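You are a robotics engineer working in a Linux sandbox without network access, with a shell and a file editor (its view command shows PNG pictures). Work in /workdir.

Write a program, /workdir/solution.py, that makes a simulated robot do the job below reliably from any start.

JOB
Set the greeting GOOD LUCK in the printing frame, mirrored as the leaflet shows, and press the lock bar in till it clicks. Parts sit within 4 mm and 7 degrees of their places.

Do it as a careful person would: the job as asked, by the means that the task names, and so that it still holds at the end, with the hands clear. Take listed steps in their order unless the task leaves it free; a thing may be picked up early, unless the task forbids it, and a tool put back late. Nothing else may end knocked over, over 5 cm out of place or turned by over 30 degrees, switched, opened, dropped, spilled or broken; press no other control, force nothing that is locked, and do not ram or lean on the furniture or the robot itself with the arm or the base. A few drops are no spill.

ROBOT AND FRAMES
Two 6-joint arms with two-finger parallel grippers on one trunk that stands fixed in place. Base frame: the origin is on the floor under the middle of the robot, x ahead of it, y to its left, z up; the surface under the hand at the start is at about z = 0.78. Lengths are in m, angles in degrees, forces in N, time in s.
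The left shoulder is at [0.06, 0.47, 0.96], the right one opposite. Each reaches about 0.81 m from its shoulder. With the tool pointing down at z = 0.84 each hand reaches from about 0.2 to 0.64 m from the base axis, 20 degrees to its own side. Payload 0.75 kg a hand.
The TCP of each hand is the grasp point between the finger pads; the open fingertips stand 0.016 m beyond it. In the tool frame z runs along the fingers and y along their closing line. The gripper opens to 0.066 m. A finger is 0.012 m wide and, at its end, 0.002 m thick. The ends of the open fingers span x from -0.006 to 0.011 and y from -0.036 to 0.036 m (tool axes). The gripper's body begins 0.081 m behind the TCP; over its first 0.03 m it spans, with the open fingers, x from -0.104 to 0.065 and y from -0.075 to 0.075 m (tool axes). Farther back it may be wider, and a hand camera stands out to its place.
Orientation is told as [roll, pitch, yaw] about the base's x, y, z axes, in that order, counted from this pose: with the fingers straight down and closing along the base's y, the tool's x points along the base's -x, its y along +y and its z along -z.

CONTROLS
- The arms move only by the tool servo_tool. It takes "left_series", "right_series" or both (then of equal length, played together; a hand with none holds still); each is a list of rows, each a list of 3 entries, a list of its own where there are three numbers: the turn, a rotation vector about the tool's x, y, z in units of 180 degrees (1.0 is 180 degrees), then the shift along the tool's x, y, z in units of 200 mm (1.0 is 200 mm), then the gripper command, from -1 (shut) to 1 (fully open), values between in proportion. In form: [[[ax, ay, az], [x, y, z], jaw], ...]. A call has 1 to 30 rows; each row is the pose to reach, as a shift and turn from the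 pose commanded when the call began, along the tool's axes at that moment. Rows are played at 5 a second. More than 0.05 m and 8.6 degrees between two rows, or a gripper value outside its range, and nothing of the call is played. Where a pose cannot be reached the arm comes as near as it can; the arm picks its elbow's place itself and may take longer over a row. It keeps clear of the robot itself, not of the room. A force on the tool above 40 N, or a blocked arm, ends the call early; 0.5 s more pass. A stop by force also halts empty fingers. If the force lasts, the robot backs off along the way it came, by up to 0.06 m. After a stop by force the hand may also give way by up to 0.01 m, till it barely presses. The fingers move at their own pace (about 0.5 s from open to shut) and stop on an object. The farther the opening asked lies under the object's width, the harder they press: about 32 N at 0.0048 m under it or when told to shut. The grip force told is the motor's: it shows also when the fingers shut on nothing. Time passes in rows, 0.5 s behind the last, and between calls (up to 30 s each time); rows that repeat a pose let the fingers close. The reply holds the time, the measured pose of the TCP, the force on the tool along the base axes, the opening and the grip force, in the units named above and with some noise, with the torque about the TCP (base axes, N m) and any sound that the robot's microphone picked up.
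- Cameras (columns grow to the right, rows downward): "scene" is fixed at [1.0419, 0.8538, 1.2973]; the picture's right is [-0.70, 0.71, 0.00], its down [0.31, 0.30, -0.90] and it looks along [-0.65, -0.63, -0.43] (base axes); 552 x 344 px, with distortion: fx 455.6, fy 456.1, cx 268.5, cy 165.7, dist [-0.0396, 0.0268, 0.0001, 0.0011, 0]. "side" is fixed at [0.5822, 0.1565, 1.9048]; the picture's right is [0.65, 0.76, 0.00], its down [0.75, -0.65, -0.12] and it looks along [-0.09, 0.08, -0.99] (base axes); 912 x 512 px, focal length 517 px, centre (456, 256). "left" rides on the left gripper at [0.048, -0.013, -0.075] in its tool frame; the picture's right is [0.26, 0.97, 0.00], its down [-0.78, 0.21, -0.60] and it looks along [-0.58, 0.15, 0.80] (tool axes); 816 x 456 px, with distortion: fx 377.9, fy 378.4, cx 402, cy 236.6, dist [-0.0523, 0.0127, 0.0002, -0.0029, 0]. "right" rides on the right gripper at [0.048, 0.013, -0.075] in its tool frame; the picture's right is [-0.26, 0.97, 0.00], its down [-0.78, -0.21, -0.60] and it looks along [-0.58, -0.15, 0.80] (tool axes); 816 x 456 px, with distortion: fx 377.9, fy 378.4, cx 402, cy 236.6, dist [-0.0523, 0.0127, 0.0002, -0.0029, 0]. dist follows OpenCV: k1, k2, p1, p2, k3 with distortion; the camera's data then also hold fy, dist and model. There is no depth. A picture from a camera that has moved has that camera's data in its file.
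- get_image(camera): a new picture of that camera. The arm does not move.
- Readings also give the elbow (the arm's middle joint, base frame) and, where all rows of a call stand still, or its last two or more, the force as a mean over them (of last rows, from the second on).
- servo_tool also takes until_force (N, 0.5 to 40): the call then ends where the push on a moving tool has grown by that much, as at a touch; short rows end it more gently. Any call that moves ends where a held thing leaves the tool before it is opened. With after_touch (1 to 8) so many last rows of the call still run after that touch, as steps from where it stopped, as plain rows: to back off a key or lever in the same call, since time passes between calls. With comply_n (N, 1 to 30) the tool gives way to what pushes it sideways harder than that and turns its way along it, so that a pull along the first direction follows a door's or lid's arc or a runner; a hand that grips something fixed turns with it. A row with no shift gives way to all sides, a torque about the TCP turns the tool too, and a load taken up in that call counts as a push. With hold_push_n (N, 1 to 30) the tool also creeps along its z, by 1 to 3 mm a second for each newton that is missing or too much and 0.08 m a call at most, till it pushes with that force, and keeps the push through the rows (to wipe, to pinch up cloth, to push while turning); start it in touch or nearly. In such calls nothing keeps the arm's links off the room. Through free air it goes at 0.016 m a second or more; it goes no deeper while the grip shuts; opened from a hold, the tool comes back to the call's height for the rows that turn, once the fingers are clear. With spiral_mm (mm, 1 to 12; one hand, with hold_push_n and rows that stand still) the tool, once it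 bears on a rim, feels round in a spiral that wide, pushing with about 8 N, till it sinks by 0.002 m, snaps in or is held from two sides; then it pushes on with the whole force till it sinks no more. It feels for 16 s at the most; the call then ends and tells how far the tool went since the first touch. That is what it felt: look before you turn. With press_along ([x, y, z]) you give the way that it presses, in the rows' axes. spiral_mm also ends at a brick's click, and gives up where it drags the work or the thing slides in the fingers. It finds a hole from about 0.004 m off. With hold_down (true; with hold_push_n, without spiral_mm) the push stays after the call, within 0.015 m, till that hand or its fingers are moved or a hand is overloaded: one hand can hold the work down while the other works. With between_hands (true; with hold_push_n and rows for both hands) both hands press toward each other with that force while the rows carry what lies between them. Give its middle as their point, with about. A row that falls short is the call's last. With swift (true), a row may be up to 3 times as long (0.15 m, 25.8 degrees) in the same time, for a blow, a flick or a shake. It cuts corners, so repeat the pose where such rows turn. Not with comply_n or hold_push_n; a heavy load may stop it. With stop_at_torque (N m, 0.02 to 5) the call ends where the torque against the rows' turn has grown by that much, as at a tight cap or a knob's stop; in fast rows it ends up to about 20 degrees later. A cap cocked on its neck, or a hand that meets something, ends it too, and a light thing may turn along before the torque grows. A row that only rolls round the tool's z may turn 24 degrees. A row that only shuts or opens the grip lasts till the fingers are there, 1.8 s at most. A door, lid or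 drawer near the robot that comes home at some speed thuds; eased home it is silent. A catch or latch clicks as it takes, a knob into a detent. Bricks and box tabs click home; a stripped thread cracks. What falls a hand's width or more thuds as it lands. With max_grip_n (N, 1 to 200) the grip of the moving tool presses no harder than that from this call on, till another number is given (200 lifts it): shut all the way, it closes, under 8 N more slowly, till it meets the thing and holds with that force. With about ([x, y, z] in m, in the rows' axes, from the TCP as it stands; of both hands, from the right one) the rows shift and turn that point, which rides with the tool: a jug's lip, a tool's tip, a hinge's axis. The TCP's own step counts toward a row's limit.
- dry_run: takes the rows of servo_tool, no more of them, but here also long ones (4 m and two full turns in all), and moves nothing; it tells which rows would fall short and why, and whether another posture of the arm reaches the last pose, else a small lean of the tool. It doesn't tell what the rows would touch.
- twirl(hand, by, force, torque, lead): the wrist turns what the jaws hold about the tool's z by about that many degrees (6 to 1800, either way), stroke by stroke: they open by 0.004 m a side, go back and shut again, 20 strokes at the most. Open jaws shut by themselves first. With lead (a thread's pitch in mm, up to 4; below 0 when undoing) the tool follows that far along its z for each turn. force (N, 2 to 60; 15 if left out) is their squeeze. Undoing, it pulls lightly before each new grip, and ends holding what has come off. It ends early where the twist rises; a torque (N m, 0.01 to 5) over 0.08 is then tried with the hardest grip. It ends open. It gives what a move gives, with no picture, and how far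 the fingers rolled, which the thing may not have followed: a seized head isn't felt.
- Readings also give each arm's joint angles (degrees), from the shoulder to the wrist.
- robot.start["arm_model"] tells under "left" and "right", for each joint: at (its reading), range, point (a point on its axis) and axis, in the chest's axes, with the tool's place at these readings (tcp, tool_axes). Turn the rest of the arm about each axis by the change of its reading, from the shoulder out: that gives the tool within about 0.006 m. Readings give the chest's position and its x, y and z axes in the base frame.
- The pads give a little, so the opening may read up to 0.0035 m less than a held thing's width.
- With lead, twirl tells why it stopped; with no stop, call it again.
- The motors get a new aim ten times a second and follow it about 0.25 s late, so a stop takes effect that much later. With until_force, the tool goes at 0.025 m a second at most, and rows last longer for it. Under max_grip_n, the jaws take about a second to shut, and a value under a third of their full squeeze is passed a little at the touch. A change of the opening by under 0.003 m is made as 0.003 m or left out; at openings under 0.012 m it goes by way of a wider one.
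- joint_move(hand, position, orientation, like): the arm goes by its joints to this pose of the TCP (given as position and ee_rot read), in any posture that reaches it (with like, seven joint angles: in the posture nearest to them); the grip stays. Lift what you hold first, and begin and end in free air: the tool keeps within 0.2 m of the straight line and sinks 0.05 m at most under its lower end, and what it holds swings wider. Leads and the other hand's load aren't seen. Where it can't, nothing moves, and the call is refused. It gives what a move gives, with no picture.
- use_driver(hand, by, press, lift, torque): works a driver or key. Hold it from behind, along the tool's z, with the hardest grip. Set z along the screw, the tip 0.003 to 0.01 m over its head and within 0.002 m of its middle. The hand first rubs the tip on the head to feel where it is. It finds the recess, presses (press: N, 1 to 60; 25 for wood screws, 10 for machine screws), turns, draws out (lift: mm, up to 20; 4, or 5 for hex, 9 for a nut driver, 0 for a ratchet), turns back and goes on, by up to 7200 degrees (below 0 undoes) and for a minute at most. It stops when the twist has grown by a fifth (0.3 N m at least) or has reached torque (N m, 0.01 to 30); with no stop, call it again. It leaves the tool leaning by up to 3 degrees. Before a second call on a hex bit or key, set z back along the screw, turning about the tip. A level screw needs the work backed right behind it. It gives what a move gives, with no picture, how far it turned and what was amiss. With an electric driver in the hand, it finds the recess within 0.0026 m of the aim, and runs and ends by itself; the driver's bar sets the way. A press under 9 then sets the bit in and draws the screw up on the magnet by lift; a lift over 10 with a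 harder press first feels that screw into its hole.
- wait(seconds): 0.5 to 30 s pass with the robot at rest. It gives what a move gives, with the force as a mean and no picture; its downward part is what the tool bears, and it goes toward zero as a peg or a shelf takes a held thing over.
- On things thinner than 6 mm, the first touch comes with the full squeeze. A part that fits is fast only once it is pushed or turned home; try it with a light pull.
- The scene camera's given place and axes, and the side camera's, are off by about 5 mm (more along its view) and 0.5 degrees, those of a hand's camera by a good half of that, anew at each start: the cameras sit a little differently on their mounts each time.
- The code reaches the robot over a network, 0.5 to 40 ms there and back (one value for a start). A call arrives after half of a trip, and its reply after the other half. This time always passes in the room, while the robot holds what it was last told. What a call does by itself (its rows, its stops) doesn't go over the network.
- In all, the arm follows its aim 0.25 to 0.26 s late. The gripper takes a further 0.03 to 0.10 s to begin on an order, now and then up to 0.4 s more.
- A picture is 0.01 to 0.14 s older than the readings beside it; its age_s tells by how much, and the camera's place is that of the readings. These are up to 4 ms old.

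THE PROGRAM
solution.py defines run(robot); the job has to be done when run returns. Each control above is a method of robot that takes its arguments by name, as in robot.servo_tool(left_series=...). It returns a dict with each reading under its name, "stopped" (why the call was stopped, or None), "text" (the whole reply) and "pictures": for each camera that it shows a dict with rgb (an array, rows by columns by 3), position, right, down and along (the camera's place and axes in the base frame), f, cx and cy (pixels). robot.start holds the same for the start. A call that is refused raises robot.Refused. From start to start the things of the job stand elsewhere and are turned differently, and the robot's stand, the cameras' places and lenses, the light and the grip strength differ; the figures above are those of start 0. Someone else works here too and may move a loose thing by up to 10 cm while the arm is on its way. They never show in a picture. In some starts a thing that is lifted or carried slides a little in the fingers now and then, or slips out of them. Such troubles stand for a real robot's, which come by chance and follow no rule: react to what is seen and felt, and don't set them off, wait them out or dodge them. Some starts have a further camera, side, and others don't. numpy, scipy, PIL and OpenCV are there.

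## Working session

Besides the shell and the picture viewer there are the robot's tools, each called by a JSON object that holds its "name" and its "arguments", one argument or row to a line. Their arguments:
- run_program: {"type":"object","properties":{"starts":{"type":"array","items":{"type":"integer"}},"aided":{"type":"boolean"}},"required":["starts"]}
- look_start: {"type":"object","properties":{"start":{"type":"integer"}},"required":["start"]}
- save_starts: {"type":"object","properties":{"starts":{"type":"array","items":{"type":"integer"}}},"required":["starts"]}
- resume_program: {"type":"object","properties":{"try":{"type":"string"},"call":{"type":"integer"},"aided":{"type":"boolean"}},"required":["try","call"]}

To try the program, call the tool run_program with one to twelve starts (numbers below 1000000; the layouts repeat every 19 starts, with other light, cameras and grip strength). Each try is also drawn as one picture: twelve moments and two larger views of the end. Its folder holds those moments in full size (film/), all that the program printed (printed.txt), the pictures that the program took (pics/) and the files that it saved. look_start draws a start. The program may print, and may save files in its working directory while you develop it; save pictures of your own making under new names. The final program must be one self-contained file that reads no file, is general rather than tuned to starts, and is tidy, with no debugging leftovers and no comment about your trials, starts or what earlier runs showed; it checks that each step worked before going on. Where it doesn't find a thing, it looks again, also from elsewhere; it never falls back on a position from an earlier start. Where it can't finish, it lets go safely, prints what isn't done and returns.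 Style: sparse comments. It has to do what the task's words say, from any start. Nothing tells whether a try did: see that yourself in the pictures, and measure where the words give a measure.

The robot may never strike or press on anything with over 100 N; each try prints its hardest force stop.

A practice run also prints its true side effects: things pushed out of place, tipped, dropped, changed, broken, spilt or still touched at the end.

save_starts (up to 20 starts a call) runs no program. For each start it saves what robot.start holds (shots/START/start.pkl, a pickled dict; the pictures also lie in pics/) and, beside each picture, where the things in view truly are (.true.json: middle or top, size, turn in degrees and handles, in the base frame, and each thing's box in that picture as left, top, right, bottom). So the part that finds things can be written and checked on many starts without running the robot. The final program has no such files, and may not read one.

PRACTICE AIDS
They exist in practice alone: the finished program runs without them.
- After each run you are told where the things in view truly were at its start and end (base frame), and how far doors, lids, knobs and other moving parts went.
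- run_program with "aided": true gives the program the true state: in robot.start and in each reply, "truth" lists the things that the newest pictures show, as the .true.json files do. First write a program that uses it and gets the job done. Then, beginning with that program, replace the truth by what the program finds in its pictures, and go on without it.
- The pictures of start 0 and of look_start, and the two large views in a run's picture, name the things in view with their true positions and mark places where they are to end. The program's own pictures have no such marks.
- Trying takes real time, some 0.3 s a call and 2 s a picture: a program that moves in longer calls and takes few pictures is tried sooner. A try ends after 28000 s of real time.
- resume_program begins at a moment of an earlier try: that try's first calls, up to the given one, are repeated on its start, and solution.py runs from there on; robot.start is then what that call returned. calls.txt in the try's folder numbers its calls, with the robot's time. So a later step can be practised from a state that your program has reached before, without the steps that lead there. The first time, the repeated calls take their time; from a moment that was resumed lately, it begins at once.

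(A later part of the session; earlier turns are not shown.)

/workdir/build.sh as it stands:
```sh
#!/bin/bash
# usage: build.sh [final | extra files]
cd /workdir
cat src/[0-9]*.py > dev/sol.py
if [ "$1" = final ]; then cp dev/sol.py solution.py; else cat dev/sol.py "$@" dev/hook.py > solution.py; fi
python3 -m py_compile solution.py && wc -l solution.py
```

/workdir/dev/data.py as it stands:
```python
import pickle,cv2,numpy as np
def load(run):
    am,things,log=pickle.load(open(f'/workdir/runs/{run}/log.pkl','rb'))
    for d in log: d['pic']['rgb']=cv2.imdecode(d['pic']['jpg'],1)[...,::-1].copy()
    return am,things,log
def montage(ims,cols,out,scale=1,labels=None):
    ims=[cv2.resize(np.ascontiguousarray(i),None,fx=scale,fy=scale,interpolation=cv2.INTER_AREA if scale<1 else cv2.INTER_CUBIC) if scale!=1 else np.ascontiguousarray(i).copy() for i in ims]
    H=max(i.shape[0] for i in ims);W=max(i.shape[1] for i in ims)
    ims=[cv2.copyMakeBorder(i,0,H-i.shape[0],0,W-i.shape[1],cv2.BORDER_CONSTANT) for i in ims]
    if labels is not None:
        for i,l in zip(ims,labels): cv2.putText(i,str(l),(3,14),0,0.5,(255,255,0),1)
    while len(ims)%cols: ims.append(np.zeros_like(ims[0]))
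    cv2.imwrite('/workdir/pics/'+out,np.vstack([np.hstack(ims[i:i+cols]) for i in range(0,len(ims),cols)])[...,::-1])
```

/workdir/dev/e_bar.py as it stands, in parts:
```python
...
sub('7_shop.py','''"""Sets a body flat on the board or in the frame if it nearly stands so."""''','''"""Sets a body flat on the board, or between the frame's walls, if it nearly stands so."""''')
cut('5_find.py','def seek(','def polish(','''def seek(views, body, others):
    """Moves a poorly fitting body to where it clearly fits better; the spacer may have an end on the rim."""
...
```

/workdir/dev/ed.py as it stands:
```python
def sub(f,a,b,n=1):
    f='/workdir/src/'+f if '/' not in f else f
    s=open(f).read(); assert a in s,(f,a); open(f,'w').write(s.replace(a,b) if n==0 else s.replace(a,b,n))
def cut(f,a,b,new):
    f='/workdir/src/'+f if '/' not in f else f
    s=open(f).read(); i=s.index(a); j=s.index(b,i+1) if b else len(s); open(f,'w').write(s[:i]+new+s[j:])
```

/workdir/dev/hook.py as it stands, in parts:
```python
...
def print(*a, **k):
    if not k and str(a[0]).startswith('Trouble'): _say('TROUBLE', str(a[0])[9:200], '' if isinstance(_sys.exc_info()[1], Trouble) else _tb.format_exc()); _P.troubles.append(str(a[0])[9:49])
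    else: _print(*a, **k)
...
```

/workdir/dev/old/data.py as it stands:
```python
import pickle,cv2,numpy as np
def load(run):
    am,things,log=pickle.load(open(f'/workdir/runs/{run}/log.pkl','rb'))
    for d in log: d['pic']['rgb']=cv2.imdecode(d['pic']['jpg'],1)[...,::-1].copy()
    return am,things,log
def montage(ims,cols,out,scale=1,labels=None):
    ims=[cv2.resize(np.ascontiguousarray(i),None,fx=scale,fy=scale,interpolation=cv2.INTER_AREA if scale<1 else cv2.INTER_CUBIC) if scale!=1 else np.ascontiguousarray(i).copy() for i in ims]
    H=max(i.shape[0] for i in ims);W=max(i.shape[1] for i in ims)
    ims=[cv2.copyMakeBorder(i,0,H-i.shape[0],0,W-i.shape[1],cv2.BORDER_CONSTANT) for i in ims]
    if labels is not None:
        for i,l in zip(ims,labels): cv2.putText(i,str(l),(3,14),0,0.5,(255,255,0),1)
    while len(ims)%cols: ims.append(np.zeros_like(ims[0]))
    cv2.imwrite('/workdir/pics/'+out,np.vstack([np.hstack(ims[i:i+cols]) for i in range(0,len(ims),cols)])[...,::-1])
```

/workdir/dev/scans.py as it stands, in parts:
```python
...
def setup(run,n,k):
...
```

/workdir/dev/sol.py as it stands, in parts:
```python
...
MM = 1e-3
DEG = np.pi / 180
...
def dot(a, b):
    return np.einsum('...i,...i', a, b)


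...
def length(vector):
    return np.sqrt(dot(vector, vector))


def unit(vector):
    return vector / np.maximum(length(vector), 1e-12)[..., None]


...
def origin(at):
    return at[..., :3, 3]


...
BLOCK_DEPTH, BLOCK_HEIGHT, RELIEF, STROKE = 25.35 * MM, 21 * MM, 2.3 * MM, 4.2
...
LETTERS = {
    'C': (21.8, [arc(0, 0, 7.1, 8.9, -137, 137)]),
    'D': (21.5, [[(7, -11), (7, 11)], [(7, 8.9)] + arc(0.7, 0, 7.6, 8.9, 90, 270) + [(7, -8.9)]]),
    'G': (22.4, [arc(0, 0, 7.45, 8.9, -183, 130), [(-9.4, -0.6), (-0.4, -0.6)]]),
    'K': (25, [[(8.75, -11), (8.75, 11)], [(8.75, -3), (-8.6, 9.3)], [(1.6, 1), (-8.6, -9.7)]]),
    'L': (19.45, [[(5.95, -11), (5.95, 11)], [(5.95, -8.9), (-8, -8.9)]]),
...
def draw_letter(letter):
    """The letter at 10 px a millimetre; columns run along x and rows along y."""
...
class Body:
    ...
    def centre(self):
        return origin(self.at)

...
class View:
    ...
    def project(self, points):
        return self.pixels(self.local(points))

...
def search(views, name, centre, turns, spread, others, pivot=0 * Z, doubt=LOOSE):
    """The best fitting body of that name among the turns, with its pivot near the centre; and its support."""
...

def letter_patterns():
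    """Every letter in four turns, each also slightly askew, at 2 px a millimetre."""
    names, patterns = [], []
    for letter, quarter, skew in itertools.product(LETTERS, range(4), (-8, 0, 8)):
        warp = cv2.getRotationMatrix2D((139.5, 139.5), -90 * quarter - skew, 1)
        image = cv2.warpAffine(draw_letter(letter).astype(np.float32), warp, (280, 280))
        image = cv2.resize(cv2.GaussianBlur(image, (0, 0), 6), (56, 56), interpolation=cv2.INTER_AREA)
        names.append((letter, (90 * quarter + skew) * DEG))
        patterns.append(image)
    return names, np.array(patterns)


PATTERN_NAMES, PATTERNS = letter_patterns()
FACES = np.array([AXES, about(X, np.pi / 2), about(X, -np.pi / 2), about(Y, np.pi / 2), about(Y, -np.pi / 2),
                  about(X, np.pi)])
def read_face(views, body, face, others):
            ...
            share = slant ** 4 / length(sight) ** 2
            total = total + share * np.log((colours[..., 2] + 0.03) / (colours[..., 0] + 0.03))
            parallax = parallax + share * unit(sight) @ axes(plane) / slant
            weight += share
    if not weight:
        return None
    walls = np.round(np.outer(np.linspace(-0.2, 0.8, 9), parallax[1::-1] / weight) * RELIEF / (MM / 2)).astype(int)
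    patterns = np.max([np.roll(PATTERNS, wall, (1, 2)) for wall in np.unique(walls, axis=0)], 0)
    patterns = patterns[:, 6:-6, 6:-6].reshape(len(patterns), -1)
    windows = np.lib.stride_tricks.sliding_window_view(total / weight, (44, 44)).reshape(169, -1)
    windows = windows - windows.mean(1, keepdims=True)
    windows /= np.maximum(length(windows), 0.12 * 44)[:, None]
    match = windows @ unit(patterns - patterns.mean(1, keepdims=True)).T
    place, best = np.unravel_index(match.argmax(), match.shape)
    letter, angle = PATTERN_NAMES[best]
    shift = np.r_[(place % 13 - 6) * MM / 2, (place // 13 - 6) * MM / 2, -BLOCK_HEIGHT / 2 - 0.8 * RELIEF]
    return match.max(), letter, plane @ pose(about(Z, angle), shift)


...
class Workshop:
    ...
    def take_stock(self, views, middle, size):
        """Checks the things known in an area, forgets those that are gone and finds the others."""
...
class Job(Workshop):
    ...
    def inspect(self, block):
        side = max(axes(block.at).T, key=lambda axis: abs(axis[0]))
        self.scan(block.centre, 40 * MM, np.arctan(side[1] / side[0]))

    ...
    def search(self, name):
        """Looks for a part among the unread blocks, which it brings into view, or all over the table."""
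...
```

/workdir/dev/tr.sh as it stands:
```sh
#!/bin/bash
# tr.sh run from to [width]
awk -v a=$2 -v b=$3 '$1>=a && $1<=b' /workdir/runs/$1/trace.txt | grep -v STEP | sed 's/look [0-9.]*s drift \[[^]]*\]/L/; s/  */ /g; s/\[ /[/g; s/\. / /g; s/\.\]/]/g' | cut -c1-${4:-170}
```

```bash
cd /workdir/dev; cat scans.py t19.py; cat lk.py | head -60; ./tr.sh 022_start114 259 365 200
```

```text
from t9 import *
import re,os
def short(nm): return nm[7].upper() if nm.startswith('letter') else {'printing frame':'frame','project board':'board','spacer bar':'spacer','lock bar':'lock'}.get(nm,nm)
def stocks(run):
    out=[]
    for l in open(f'/workdir/runs/{run}/trace.txt'):
        m=re.match(r' *(\d+) +\d+ stock \d+s (\d+)',l)
        if m: out.append((int(m[1]),int(m[2])))
    return out
def setup(run,n,k):
    log,notes,looks,base=lk.load(run)
    states=sorted(int(f.split('_')[-1][:-4]) for f in glob.glob(f'/workdir/runs/{run}/state_*.pkl'))
    after=[s for s in states if s>=n]
    if not after: return None
    job=job_at(run,after[0]);pics=[i+base for i,c in enumerate(log) if c[0]=='get_image' and i+base<=n][-k:]
    V=scan_views(job,run,pics[0]-1,n);T={}
    for i in pics:
        for t in log[i-base][2].get('truth',[]): T[short(t['name']),tuple(t['centre'])]=dict(t,name=short(t['name']))
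    board=job.find('board')
    if k>8: c,size=board.centre+[.02,0,0],(.4,.68);job.bodies=[board]
    else:
        hits=[];hs=[]
        for v in V:
            d=v.at[:3,:3]@S.about(S.X,6*S.DEG)[:,2];t=(.795-v.at[2,3])/d[2];hits.append(v.at[:3,3]+t*d);hs.append(t)
        c=np.mean(hits,0);r=.04 if np.mean(hs)<.22 else .12;size=(2*r,2*r)
        job.bodies=[b for b in job.bodies if b.name!='block' and not (b.name in S.LETTERS and b.at[2,2]<.95 and (np.abs(b.centre-c)[:2]<r).all())]
    return job,V,c,size,list(T.values())
def nearest(T,b):
    t=min(T,key=lambda t:np.linalg.norm(np.array(t['centre'])-b.centre));return t,np.linalg.norm(np.array(t['centre'])-b.centre)*1000
# t19.py run state first last x y radius [drop name]
from t9 import *
from data import montage
import cv2
run=sys.argv[1];st,a,b=map(int,sys.argv[2:5]);c=np.r_[float(sys.argv[5]),float(sys.argv[6]),795]/1000;r=float(sys.argv[7])
job=job_at(run,st);V=scan_views(job,run,a,b)
if len(sys.argv)>8: job.bodies=[x for x in job.bodies if S.length(x.centre[:2]-c[:2])>float(sys.argv[8]) or x.name=='board']
fb=S.find_block;se=S.search
def find_block(v,ce,o):
    t=time.time();x=fb(v,ce,o);print('cand',(ce*1000).round(),x and (x.name,(x.centre*1000).round()),L,'%.1fs'%(time.time()-t));L.clear();return x
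L=[]
def search(*a,**k):
    x=se(*a,**k);L.append(round(float(x[1]),2));return x
S.find_block,S.search=find_block,search
t=time.time();job.take_stock(V,c,(2*r,2*r));print(len(V),time.time()-t);show(job)
ims=[lk.draw(v,job.bodies) for v in V]
ch=S.Chart(V,c,(2*r,2*r),.0015);raised,tops=ch.relief(.78);col=np.exp(ch.colours(.802))
im=np.hstack([np.dstack([np.clip(raised*600,0,255)]*3),np.clip(col*255,0,255)]).astype(np.uint8)
ims.append(cv2.resize(im,(816,456)))
montage(ims,3,'m.png',.7,list('123456'))
# show looks of a run:  lk.py run n1 n2 ...
import sys,pickle,numpy as np,cv2
from rec import unpack
from data import montage
import sol as S
np.set_printoptions(precision=1,suppress=True,linewidth=200)
class R: pass
def load(run):
    log,notes,looks,base=pickle.load(open(f'/workdir/runs/{run}/log.pkl','rb'))
    return log,notes,{l['n']:l for l in looks},base
_rb=R();_rb.start=pickle.load(open('/workdir/shots/0/start.pkl','rb'))
def bodies(w):
    out=[]
    for name,at,st in w: b=S.Body(name,at,S.FIXED if name=='board' else S.SEEN);b.stretch=st;b.elastic=False;out.append(b)
    return out
def view(log,base,l):
    a=S.Arm(_rb,l['hand']);a.q,a.opening,a.camera_in_hand=l['q'],l['opening'],l['cih']
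    v=S.View(a,unpack(log[l['n']-base][2])['pictures'][l['hand']]);v.at=v.expected=l['at'];return v
def draw(v,B,s=1):
    im=cv2.resize((v.image**.7*255).astype(np.uint8),None,fx=s,fy=s,interpolation=cv2.INTER_CUBIC)
    for b in B:
        for u in v.edges(b,B)[1]: cv2.circle(im,tuple(np.round(((u+.5)*s-.5)*16).astype(int)),20,(255,0,255) if b.name=='frame' else (0,255,255),-1,cv2.LINE_AA,4)
    return im
if __name__=='__main__':
    log,notes,looks,base=load(sys.argv[1]);ims=[]
    for n in map(int,sys.argv[2:]):
        l=looks[n];ims.append(draw(view(log,base,l),bodies(l['after']+([l['load']] if l['load'] else []))))
        if l['load'] and 'truth' in log[n-base][2]:
            c=S.origin(l['load'][1]);t=min(log[n-base][2]['truth'],key=lambda t:np.linalg.norm(t['centre']-c));print(n,t['name'],t.get('tilt'),t.get('yaw'),(t['centre']-c)*1000)
    montage(ims,2 if len(ims)<5 else 3,'m.png',1 if len(ims)<5 else .7,sys.argv[2:])
 259 651 stock 5s 5 @256,223,40 board(344,5,5 T0) frame(379,6,14 T0) spacer(469,112,8 T2) lock(461,-90,18 T90) K(275,-108,19 T0) L(273,84,19 T0) T(345,159,20 T0) Q(281,158,19 T0) U(360,123,20 T0) P(41
 259 651 plan 1.1s block left axis 0 lean 45 -> 45 [256.2 222.7 800.9] -> [410.6 186.6 799.7] stage
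 261 657 L | block [-0.4 0.3 0.5 -0 -0 -0.1] s1.00/30
 262 659 line 12 [-0.5 1 -0.7 -0 0.3 -0.2] F [-0 0 2]
 263 661 line 17 [-0.1 0.5 -0.2 -0.2 0.1 -0.2] F [-3 3 2]
 264 662 grip 0.0 -> 22.1 F 33
 265 663 line 32 [-0.4 0.5 -0.5 0.2 -0 0 ] F [1 0 -4]
 267 668 L | held [0.1 -0.5 -0.4 -0.1 -0.4 -0.1] s0.71/24
 268 670 line 22 [-1.6 1.5 -1 -0.2 0.3 -0 ] F [-0 0 2]
 269 672 line 7 [-0.8 0.7 -0.1 -0 0.2 0.3] F [-3 5 2]
 270 673 grip 31.6 -> 32.1 F 0
 271 674 line 32 [-0.7 -0.2 -0.5 -0.1 0.3 -0 ] F [0 1 -5]
 272 675 grip 66.0 -> 65.9 F 0
 284 703 stock 4s 5 @410,187,40 board(344,5,5 T0) frame(379,6,14 T0) spacer(468,112,8 T3) lock(461,-90,18 T90) K(275,-108,19 T0) L(273,84,20 T0) T(345,158,20 T0) Q(280,158,20 T0) U(360,123,20 T0) P(41
 297 742 stock 4s 5 @410,186,40 board(344,5,5 T0) frame(379,6,14 T0) spacer(468,112,8 T3) lock(461,-90,18 T90) K(275,-108,19 T0) L(273,84,20 T0) T(345,158,20 T0) Q(280,158,20 T0) U(360,123,20 T0) P(41
 297 742 plan 3.0s block left axis 1 lean 1 -> 1 [409.5 186 799.7] -> [410.6 186.6 800.5] stage
 300 756 L | block [0.6 0.5 0.8 -0.1 0 -0.1] s0.83/30
 301 758 line 12 [0.5 -0.5 0.2 0.1 -0 -0 ] F [1 -1 2]
 302 760 line 18 [0.6 -0.4 0.2 0 -0 -0 ] F [0 -0 2]
 303 761 grip 0.0 -> 22.1 F 33
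 304 762 line 32 [-0.3 0.1 -0.8 0.1 0 -0 ] F [-0 0 -4]
 307 770 L | held [-0.7 0.7 0.6 0 -0.3 0.2] s0.85/33
 308 772 line 22 [0.2 0.2 -0.1 -0 0.1 0.1] F [0 -1 2]
 309 774 line 8 [0.4 -0.2 -0.6 -0.1 0.1 0.1] F [2 -0 2]
 310 774 grip 31.6 -> 32.1 F 0
 311 776 line 32 [0.2 -0.3 -1.9 0 0.1 -0 ] F [0 -1 -5]
 312 777 grip 66.0 -> 65.9 F 0
 324 804 stock 2s 5 @411,187,40 board(344,5,5 T0) frame(378,5,14 T0) spacer(469,112,9 T3) lock(461,-90,18 T90) K(275,-108,19 T0) L(273,84,20 T0) T(344,158,20 T0) Q(280,157,20 T0) U(360,122,20 T0) P(41
 337 841 stock 3s 5 @411,187,40 board(344,5,5 T0) frame(378,5,14 T0) spacer(469,112,9 T3) lock(461,-90,18 T90) K(275,-108,19 T0) L(273,84,20 T0) T(344,158,20 T0) Q(280,157,20 T0) U(360,122,20 T0) P(41
 337 841 plan 3.0s block left axis 1 lean 1 -> 1 [411.5 186.1 801.9] -> [410.6 186.6 800.5] stage
 339 848 L | block [0.7 0.2 -1.8 -0.2 -1.2 -0 ] s0.91/34
 340 850 line 16 [1 0.4 1.3 -0.1 -0.1 0.1] F [2 -0 2]
 341 852 line 19 [-0 0.3 -0.8 0.1 0.1 0.2] F [1 0 3]
 342 853 grip 0.0 -> 22.3 F 33
 343 854 line 32 [0.1 -0.5 -1.5 0.1 0 -0.1] F [-0 -1 -4]
 346 862 L | held [-0.4 -0.2 1.1 -0.2 0.4 0.1] s0.84/32
 347 864 line 21 [-0 0.6 -0.8 0 0.2 -0.2] F [1 0 2]
 348 866 line 7 [0.2 -0.6 -0.1 -0.1 0.1 -0.2] F [0 -1 2]
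 349 866 grip 31.8 -> 32.2 F 0
 350 868 line 32 [-0.4 0.1 -1.2 0.1 -0 0 ] F [-0 -1 -4]
 351 869 grip 66.0 -> 65.9 F 0
 362 891 stock 3s 5 @410,186,40 board(344,5,5 T0) frame(379,5,14 T0) spacer(468,112,9 T0) lock(461,-90,18 T90) K(275,-108,19 T0) L(273,84,20 T0) T(344,158,20 T0) Q(280,157,20 T0) U(360,122,20 T0) P(41
```

```bash
cd /workdir/dev; export OMP_NUM_THREADS=1; cat t9.py; cat > t41.py <<'E'
# t41.py run n1 n2 ... : crops round the scanned spot of the five pictures before each stock call
from scans import *
from data import montage
import cv2
run=sys.argv[1];ims=[];lab=[]
tr={int(l.split()[0]):l for l in open(f'/workdir/runs/{run}/trace.txt') if ' stock ' in l}
for n in map(int,sys.argv[2:]):
    job,V,c,size,T=setup(run,n,5)
    x,y=map(float,re.search(r'@(-?\d+),(-?\d+)',tr[n]).groups());c=np.r_[x,y,800]/1000
    for v in V:
        u=v.project(c).astype(int);im=np.pad((v.image**.7*255).astype(np.uint8),((100,100),(100,100),(0,0)))
        ims.append(cv2.resize(im[u[1]+30:u[1]+170,u[0]+30:u[0]+170],None,fx=2,fy=2,interpolation=cv2.INTER_CUBIC));lab.append(str(n))
montage(ims,5,'m.png',1,lab)
E
python3 t41.py 022_start114 137 162 200 284 324
```

```text
# stock on a recorded scan: t9.py run state first last middle-name radius [forget]
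from st import *
import lk
from rec import unpack
def scan_views(job,run,first,last):
    log,notes,looks,base=lk.load(run);V=[]
    for k,(n,kw,r) in enumerate(log):
        if first<=k+base<=last and 'refused' not in r:
            if n=='get_image':
                a=job.arms[kw['camera']=='right'];a.drift=np.eye(4);V.append(S.View(a,unpack(r)['pictures'][a.name]))
            else:
                for a in job.arms: a.read(r)
    return V
def show(job): print(' '.join('%s(%.0f,%.0f,%.0f T%.0f)' % (b.name, *(b.centre * 1000 - [0, 0, 780]), np.degrees(np.arccos(np.clip(b.at[2, 2], -1, 1)))) for b in job.bodies))
if __name__=='__main__':
  for forget in (0,1,2):
    job=job_at('015_start11',415);V=scan_views(job,'015_start11',392,404);f=job.find('frame');c=f.centre
    if forget: job.bodies=[b for b in job.bodies if b not in job.contents()+[f]*(forget>1)]
    t=time.time();job.take_stock(V,c,(.14,.14));print(len(V),time.time()-t);show(job);print([(b.name,(job.slot_error(b,k)*[1e3,1e3,1e3,57,57,57]).round(1)) for k,b in enumerate(job.seated())])
```

View /workdir/pics/m.png

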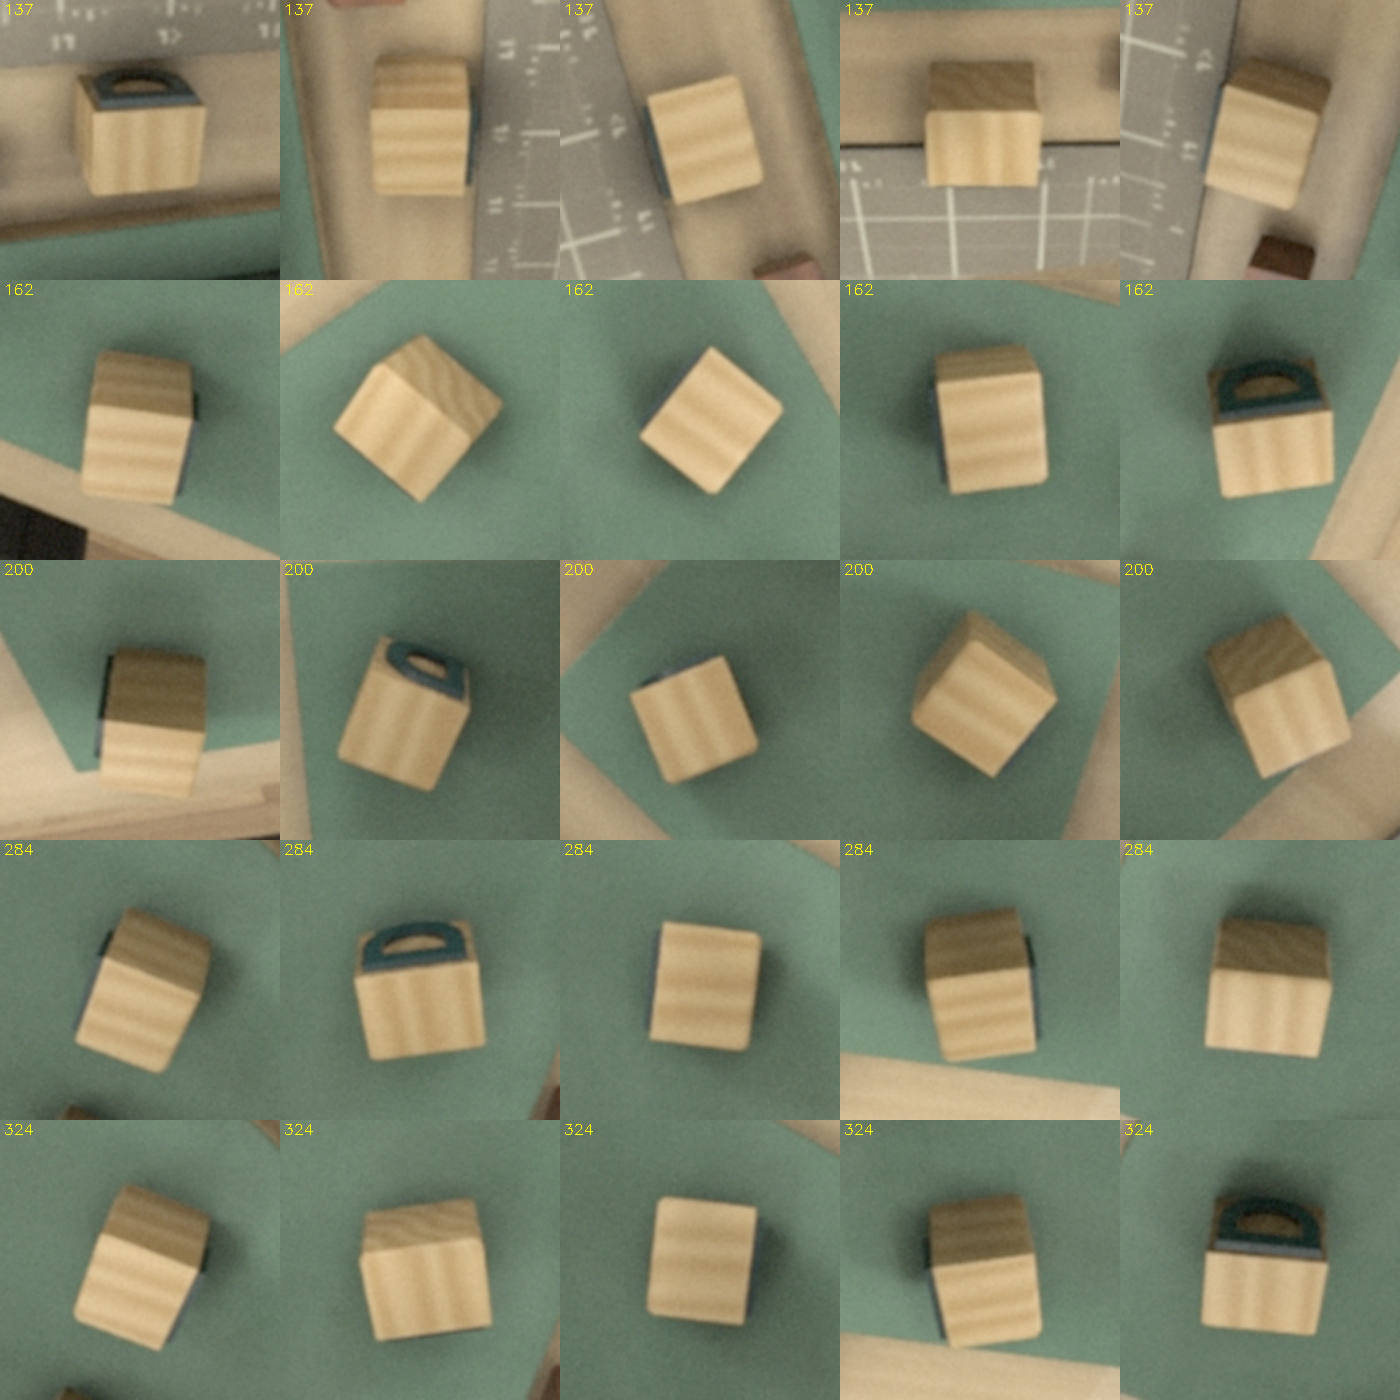

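```bash
cd /workdir/dev; export OMP_NUM_THREADS=1; cat > t42.py <<'E'
# t42.py run n1 n2 ... : what read_face says in these scans
from scans import *
from data import montage
import cv2
run=sys.argv[1];ims=[];lab=[]
tr={int(l.split()[0]):l for l in open(f'/workdir/runs/{run}/trace.txt') if ' stock ' in l}
rf=S.read_face;L=[]
def read_face(views,body,face,others):
    r=rf(views,body,face,others)
    if r and r[0]>.3:
        n=body.at[:3,:3]@face[:,2];sl=max(S.unit(S.origin(v.at)-body.centre-.012*n)@n for v in views)
        L.append('%s>%s %.2f/%.2f'%(body.name[0],r[1],r[0],sl))
    return r
S.read_face=read_face
for n in map(int,sys.argv[2:]):
    job,V,c,size,T=setup(run,n,5)
    x,y=map(float,re.search(r'@(-?\d+),(-?\d+)',tr[n]).groups());c=np.r_[x,y,795]/1000
    job.bodies=[b for b in job.bodies if S.length(b.centre[:2]-c[:2])>.015 or b.name=='board']
    job.take_stock(V,c,(.08,.08));b=min(job.bodies,key=lambda b:S.length(b.centre-c));print(n,b.name,(b.half*2000).round(1),L);L.clear()
E
python3 t42.py 022_start114 137 162 174 200 259 284 297 324 337 362 374 1675
```

```text
137 block [21.1 25.  21. ] ['b>T 0.50/1.00', 'b>L 0.44/0.40', 'b>L 0.41/0.59', 'b>C 0.71/0.41', 'b>T 0.50/0.56', 'C>C 0.71/0.41', 'C>C 0.72/0.39', 'b>T 0.48/0.97', 'b>L 0.39/0.32', 'b>L 0.50/0.65', 'b>L 0.56/0.55', 'L>L 0.60/0.50', 'L>C 0.71/0.42']
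162 block [24.9 20.9 23.2] ['b>L 0.51/1.00', 'b>D 0.69/0.58', 'b>T 0.54/0.51', 'b>T 0.39/0.57', 'b>L 0.41/0.31', 'D>D 0.68/0.58', 'D>O 0.68/0.57', 'b>L 0.51/0.99', 'b>O 0.70/0.56', 'b>T 0.57/0.53', 'b>T 0.40/0.41', 'b>L 0.63/0.47', 'O>D 0.68/0.57', 'D>O 0.68/0.58', 'L>L 0.83/0.49', 'L>L 0.83/0.45']
174 block [24.9 21.  22.9] ['b>L 0.50/1.00', 'b>D 0.68/0.58', 'b>T 0.51/0.50', 'b>T 0.41/0.64', 'b>L 0.44/0.31', 'D>D 0.68/0.57', 'D>D 0.68/0.57', 'b>L 0.50/0.98', 'b>O 0.70/0.57', 'b>T 0.57/0.50', 'b>T 0.40/0.48', 'b>L 0.57/0.48', 'O>D 0.68/0.56', 'D>D 0.68/0.57', 'T>L 0.76/0.51', 'L>L 0.83/0.50']
200 block [21.5 21.4 25.5] ['b>L 0.49/1.00', 'b>L 0.45/0.67', 'b>T 0.41/0.51', 'b>L 0.50/0.98', 'b>L 0.48/0.78', 'b>L 0.54/0.53']
259 Q [24.  25.3 21. ] ['b>T 0.49/1.00', 'b>L 0.45/0.57', 'b>T 0.45/0.56', 'b>T 0.47/0.98', 'b>L 0.55/0.70', 'b>D 0.65/0.32', 'b>L 0.49/0.52', 'D>C 0.73/0.31', 'C>C 0.69/0.34']
284 block [24.9 21.1 24.6] ['b>T 0.48/1.00', 'b>T 0.55/0.55', 'b>O 0.67/0.45', 'b>T 0.43/0.57', 'b>T 0.45/0.63', 'O>O 0.65/0.44', 'O>O 0.67/0.44', 'b>L 0.49/0.98', 'b>T 0.50/0.55', 'b>O 0.69/0.45', 'b>L 0.51/0.72', 'b>L 0.41/0.47', 'O>O 0.71/0.45', 'O>O 0.69/0.45']
297 block [24.4 21.  24. ] ['b>T 0.49/1.00', 'b>T 0.45/0.53', 'b>O 0.65/0.48', 'b>L 0.49/0.60', 'b>L 0.43/0.61', 'O>O 0.69/0.46', 'O>D 0.70/0.43', 'b>T 0.45/0.98', 'b>T 0.46/0.52', 'b>O 0.67/0.49', 'b>L 0.43/0.42', 'b>L 0.45/0.76', 'O>O 0.70/0.42', 'O>O 0.65/0.42']
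324 block [24.7 20.8 24.3] ['b>T 0.45/1.00', 'b>U 0.67/0.55', 'b>T 0.59/0.44', 'b>L 0.60/0.59', 'b>L 0.59/0.61', 'U>U 0.69/0.56', 'U>D 0.70/0.56', 'L>L 0.63/0.57', 'L>L 0.64/0.56', 'b>L 0.47/0.99', 'b>U 0.70/0.54', 'b>T 0.58/0.45', 'b>T 0.40/0.46', 'b>L 0.70/0.73', 'L>L 0.79/0.63', 'L>L 0.79/0.60', 'U>U 0.69/0.56', 'U>D 0.70/0.56', 'b>T 0.46/0.94', 'b>L 0.66/0.49', 'b>L 0.58/0.74', 'L>L 0.78/0.39', 'L>L 0.79/0.37', 'L>L 0.68/0.74', 'L>L 0.69/0.71', 'b>T 0.46/0.92', 'b>L 0.66/0.81', 'L>L 0.68/0.77', 'L>L 0.69/0.79']
337 block [24.9 21.1 24.7] ['b>L 0.48/1.00', 'b>D 0.69/0.58', 'b>T 0.49/0.42', 'b>L 0.39/0.54', 'b>T 0.43/0.66', 'D>D 0.69/0.58', 'D>D 0.69/0.58', 'b>L 0.48/0.98', 'b>O 0.69/0.60', 'b>T 0.50/0.41', 'b>L 0.56/0.70', 'b>T 0.43/0.50', 'O>D 0.69/0.57', 'D>D 0.69/0.58', 'L>L 0.58/0.75', 'L>L 0.58/0.76']
362 block [24.9 21.  25. ] ['b>L 0.48/1.00', 'b>T 0.56/0.55', 'b>O 0.67/0.45', 'b>T 0.46/0.59', 'b>T 0.44/0.62', 'O>O 0.66/0.44', 'O>O 0.70/0.44', 'T>L 0.61/0.55', 'L>L 0.76/0.55', 'b>L 0.50/0.98', 'b>T 0.48/0.56', 'b>O 0.70/0.45', 'b>L 0.48/0.72', 'b>L 0.44/0.49', 'O>O 0.71/0.44', 'O>O 0.70/0.44']
374 block [24.4 20.9 25. ] ['b>T 0.51/1.00', 'b>T 0.56/0.56', 'b>O 0.67/0.43', 'b>T 0.47/0.58', 'b>L 0.42/0.56', 'O>O 0.69/0.43', 'O>O 0.69/0.42', 'T>L 0.67/0.55', 'L>L 0.78/0.57', 'b>T 0.48/0.97', 'b>T 0.36/0.57', 'b>O 0.69/0.44', 'b>L 0.52/0.75', 'b>L 0.40/0.38', 'O>O 0.69/0.44', 'O>O 0.68/0.42']
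1675 block [21.1 24.9 24.4] ['b>T 0.50/1.00', 'b>T 0.50/0.63', 'b>T 0.42/0.60', 'b>D 0.73/0.62', 'b>T 0.56/0.60', 'D>O 0.72/0.63', 'O>D 0.73/0.62', 'T>L 0.70/0.63', 'L>L 0.77/0.61', 'b>T 0.48/0.99', 'b>T 0.51/0.57', 'b>D 0.75/0.66', 'b>L 0.46/0.72', 'b>T 0.45/0.50', 'D>O 0.72/0.63', 'O>D 0.72/0.63']
```

```bash
cd /workdir/dev; export OMP_NUM_THREADS=1; cat > t43.py <<'E'
# t43.py run n1 n2 ... : flattened faces and their best patterns
from scans import *
from data import montage
import cv2,inspect
run=sys.argv[1];ims=[];lab=[]
tr={int(l.split()[0]):l for l in open(f'/workdir/runs/{run}/trace.txt') if ' stock ' in l}
src=inspect.getsource(S.read_face).replace("    letter, angle = PATTERN_NAMES[best]\n","    letter, angle = PATTERN_NAMES[best]; DBG.append((body.name,letter,match.max(),total/weight,windows[place].reshape(44,44),patterns[best].reshape(44,44),colours))\n")
S.DBG=[];exec(src,S.__dict__)
def g(a): a=a-a.min();return cv2.resize(np.dstack([a/a.max()*255]*3).astype(np.uint8),(168,168),interpolation=cv2.INTER_NEAREST)
for n in map(int,sys.argv[2:]):
    job,V,c,size,T=setup(run,n,5)
    x,y=map(float,re.search(r'@(-?\d+),(-?\d+)',tr[n]).groups());c=np.r_[x,y,795]/1000
    job.bodies=[b for b in job.bodies if S.length(b.centre[:2]-c[:2])>.015 or b.name=='board']
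    job.take_stock(V,c,(.08,.08))
    for nm,l,m,tot,w,p,col in sorted([d for d in S.DBG if d[0]!='block'],key=lambda d:-d[2]+(d[1]=='L'))[:1]+[d for d in S.DBG if d[0]=='L' and d[2]>.75][:1]:
        ims.append(np.hstack([cv2.resize((col**.6*255).astype(np.uint8),(168,168)),g(tot),g(w),g(p)]));lab.append('%d %s>%s %.2f'%(n,nm,l,m))
    S.DBG.clear()
montage(ims,2,'m.png',1,lab)
E
python3 t43.py 022_start114 137 162 284 324 337 374 1675
```

```text
(no output)
```

View /workdir/pics/m.png

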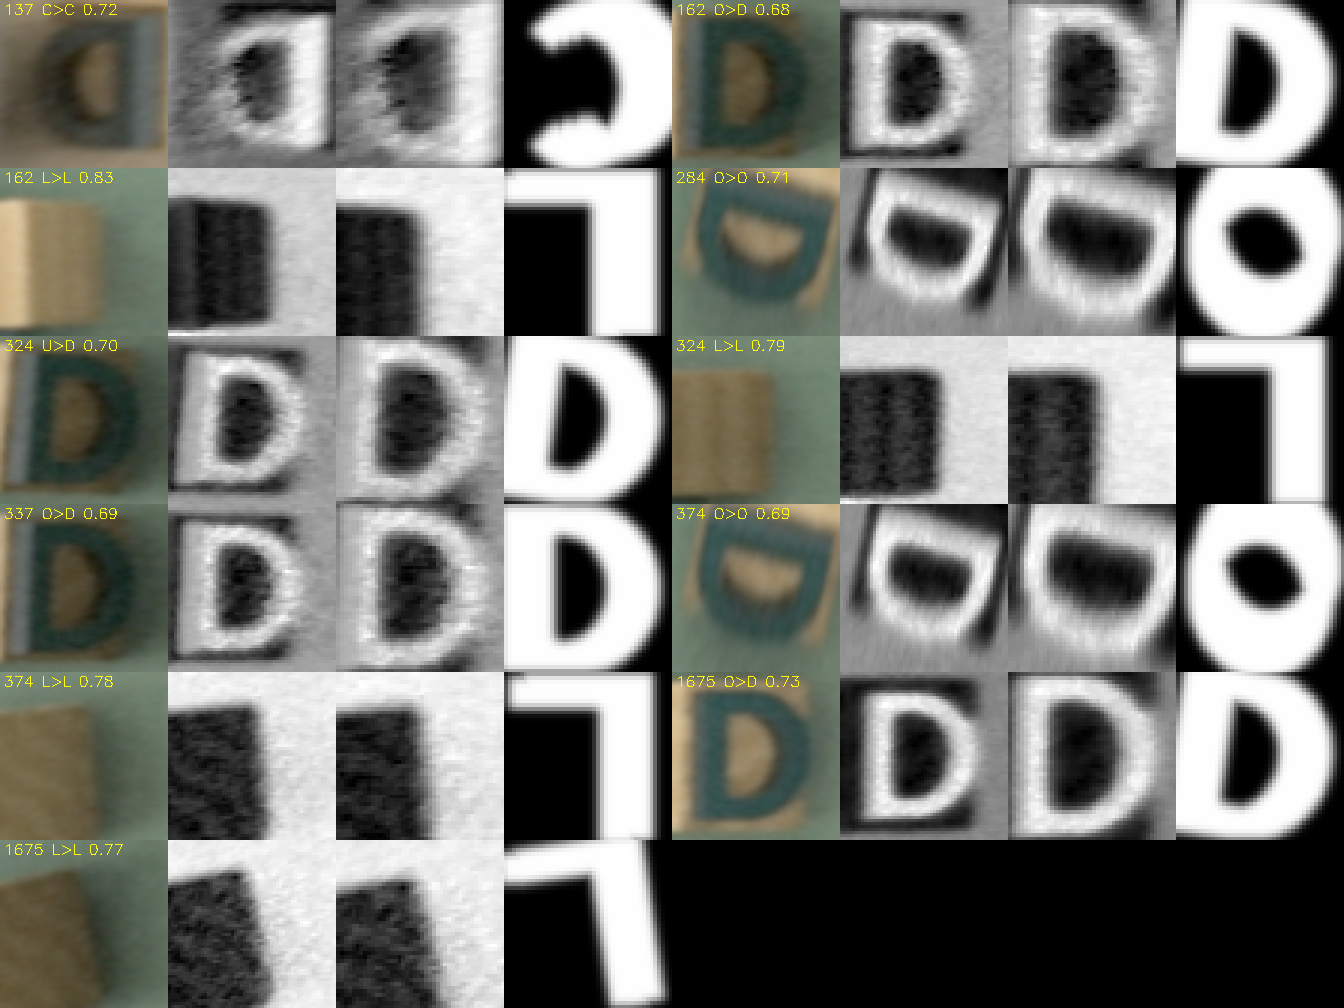

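```bash
cd /workdir/dev; export OMP_NUM_THREADS=1; cp sol.py sol_022.py; rm -rf src_022; cp -r ../src src_022; python3 - <<'E'
from ed import *
cut('5_find.py','def letter_patterns():','FACES = np.array',
'''def letter_patterns():
    """Every letter and its block's face in four turns, each also slightly askew, at 2 px a millimetre."""
    names, patterns, across = [], [], np.abs(np.arange(280) - 139.5) / 5
    for letter, quarter, skew in itertools.product(LETTERS, range(4), (-8, 0, 8)):
        image = np.dstack([draw_letter(letter), np.outer(across < BLOCK_DEPTH / MM, across < LETTERS[letter][0])])
        warp = cv2.getRotationMatrix2D((139.5, 139.5), -90 * quarter - skew, 1)
        image = cv2.warpAffine(image.astype(np.float32), warp, (280, 280))
        names.append((letter, (90 * quarter + skew) * DEG))
        patterns.append(cv2.resize(cv2.GaussianBlur(image, (0, 0), 6), (56, 56), interpolation=cv2.INTER_AREA))
    return names, *np.moveaxis(patterns, -1, 0)


PATTERN_NAMES, PATTERNS, PATTERN_FACES = letter_patterns()
''')
cut('5_find.py','    patterns = patterns[:, 6:-6, 6:-6]','    place, best = np.unravel_index(match.argmax()',
'''    masks = np.maximum(np.roll(PATTERN_FACES, walls[-1], (1, 2)), patterns) ** 2
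    patterns, masks = (part[:, 6:-6, 6:-6].reshape(len(part), -1) for part in (patterns, masks))
    masks /= masks.sum(1, keepdims=True)
    patterns -= dot(patterns, masks)[:, None]
    windows = np.lib.stride_tricks.sliding_window_view(np.float32(total / weight), (44, 44)).reshape(169, -1)
    variance = np.maximum(windows ** 2 @ masks.T - (windows @ masks.T) ** 2, 0.12 ** 2)
    match = windows @ (patterns * masks).T / np.sqrt(variance * dot(patterns ** 2, masks))
''')
E
sed -n '/^def letter_patterns/,/^def read_block/p' ../src/5_find.py; cd ..; ./build.sh; cd dev; python3 t42.py 022_start114 137 162 200 284 324 374 1675
```

```text
def letter_patterns():
    """Every letter and its block's face in four turns, each also slightly askew, at 2 px a millimetre."""
    names, patterns, across = [], [], np.abs(np.arange(280) - 139.5) / 5
    for letter, quarter, skew in itertools.product(LETTERS, range(4), (-8, 0, 8)):
        image = np.dstack([draw_letter(letter), np.outer(across < BLOCK_DEPTH / MM, across < LETTERS[letter][0])])
        warp = cv2.getRotationMatrix2D((139.5, 139.5), -90 * quarter - skew, 1)
        image = cv2.warpAffine(image.astype(np.float32), warp, (280, 280))
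        names.append((letter, (90 * quarter + skew) * DEG))
        patterns.append(cv2.resize(cv2.GaussianBlur(image, (0, 0), 6), (56, 56), interpolation=cv2.INTER_AREA))
    return names, *np.moveaxis(patterns, -1, 0)


PATTERN_NAMES, PATTERNS, PATTERN_FACES = letter_patterns()
FACES = np.array([AXES, about(X, np.pi / 2), about(X, -np.pi / 2), about(Y, np.pi / 2), about(Y, -np.pi / 2),
                  about(X, np.pi)])


def read_face(views, body, face, others):
    """How well a letter matches one face of a block, that letter and the block's pose; None if unseen."""
    height = np.abs(face[:, 2]) @ body.half + RELIEF * (0.3 if body.name == 'block' else 0.8)
    plane = body.at @ pose(face, height * face[:, 2])
    points = apply(plane, np.c_[grid(*[(np.arange(56) - 27.5) * MM / 2] * 2)[:, ::-1], np.zeros(56 * 56)])
    others = [other for other in others if other is not body]
    total = weight = parallax = 0
    for view in views:
        sight = origin(view.at) - origin(plane)
        slant, pixels = unit(sight) @ plane[:3, 2], view.project(points)
        if slant > 0.3 and view.shows(pixels).mean() > 0.97 and not view.hidden(origin(plane)[None], others)[0]:
            colours = sample(view.image, pixels.reshape(56, 56, 2))
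            share = slant ** 4 / length(sight) ** 2
            total = total + share * np.log((colours[..., 2] + 0.03) / (colours[..., 0] + 0.03))
            parallax = parallax + share * unit(sight) @ axes(plane) / slant
            weight += share
    if not weight:
        return None
    walls = np.round(np.outer(np.linspace(-0.2, 0.8, 9), parallax[1::-1] / weight) * RELIEF / (MM / 2)).astype(int)
    patterns = np.max([np.roll(PATTERNS, wall, (1, 2)) for wall in np.unique(walls, axis=0)], 0)
    masks = np.maximum(np.roll(PATTERN_FACES, walls[-1], (1, 2)), patterns) ** 2
    patterns, masks = (part[:, 6:-6, 6:-6].reshape(len(part), -1) for part in (patterns, masks))
    masks /= masks.sum(1, keepdims=True)
    patterns -= dot(patterns, masks)[:, None]
    windows = np.lib.stride_tricks.sliding_window_view(np.float32(total / weight), (44, 44)).reshape(169, -1)
    variance = np.maximum(windows ** 2 @ masks.T - (windows @ masks.T) ** 2, 0.12 ** 2)
    match = windows @ (patterns * masks).T / np.sqrt(variance * dot(patterns ** 2, masks))
    place, best = np.unravel_index(match.argmax(), match.shape)
    letter, angle = PATTERN_NAMES[best]
    shift = np.r_[(place % 13 - 6) * MM / 2, (place // 13 - 6) * MM / 2, -BLOCK_HEIGHT / 2 - 0.8 * RELIEF]
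    return match.max(), letter, plane @ pose(about(Z, angle), shift)


def read_block(views, body, others):
2253 solution.py
137 block [21.1 25.  21. ] ['b>L 0.54/1.00', 'b>L 0.59/0.40', 'b>L 0.49/0.59', 'b>C 0.70/0.41', 'b>T 0.54/0.56', 'C>C 0.71/0.41', 'C>C 0.72/0.39', 'L>L 0.83/0.43', 'L>L 0.88/0.38', 'b>L 0.54/0.97', 'b>L 0.35/0.32', 'b>L 0.63/0.65', 'b>L 0.62/0.55', 'L>L 0.74/0.64', 'L>L 0.78/0.63', 'L>D 0.61/0.51', 'D>C 0.69/0.42']
162 D [21.5 25.3 21. ] ['b>L 0.58/1.00', 'b>D 0.84/0.58', 'b>T 0.61/0.51', 'b>L 0.54/0.57', 'b>L 0.44/0.31', 'D>D 0.85/0.57', 'D>D 0.85/0.57']
200 block [21.5 21.4 25.5] ['b>L 0.60/1.00', 'b>L 0.49/0.67', 'b>L 0.49/0.51', 'L>L 0.83/1.00', 'L>L 0.87/1.00', 'b>L 0.59/0.98', 'b>L 0.68/0.78', 'b>L 0.66/0.53', 'L>L 0.95/0.74', 'L>L 0.96/0.71', 'L>L 0.82/0.49', 'L>L 0.85/0.47']
284 D [21.5 25.3 21. ] ['b>L 0.55/1.00', 'b>T 0.62/0.55', 'b>D 0.78/0.45', 'b>L 0.58/0.57', 'b>L 0.60/0.63', 'D>D 0.78/0.45', 'D>D 0.77/0.45']
324 D [21.5 25.3 21. ] ['b>L 0.52/1.00', 'b>D 0.83/0.55', 'b>L 0.82/0.44', 'b>L 0.66/0.59', 'b>L 0.81/0.61', 'D>D 0.86/0.58', 'b>L 0.56/0.94', 'b>L 0.71/0.49', 'b>L 0.70/0.74', 'L>L 0.78/0.39', 'L>P 0.81/0.45', 'L>L 0.88/0.74', 'L>L 0.91/0.68', 'b>L 0.53/0.92', 'b>L 0.81/0.81', 'L>L 0.87/0.77', 'L>L 0.90/0.80', 'D>D 0.85/0.61']
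374 D [21.5 25.3 21. ] ['b>T 0.55/1.00', 'b>T 0.63/0.56', 'b>D 0.75/0.43', 'b>L 0.63/0.58', 'b>L 0.61/0.56', 'D>D 0.77/0.45', 'D>D 0.77/0.45']
1675 D [21.5 25.3 21. ] ['b>T 0.53/1.00', 'b>L 0.66/0.63', 'b>L 0.57/0.60', 'b>D 0.84/0.62', 'b>L 0.65/0.60', 'D>D 0.83/0.63', 'D>D 0.83/0.63']
```

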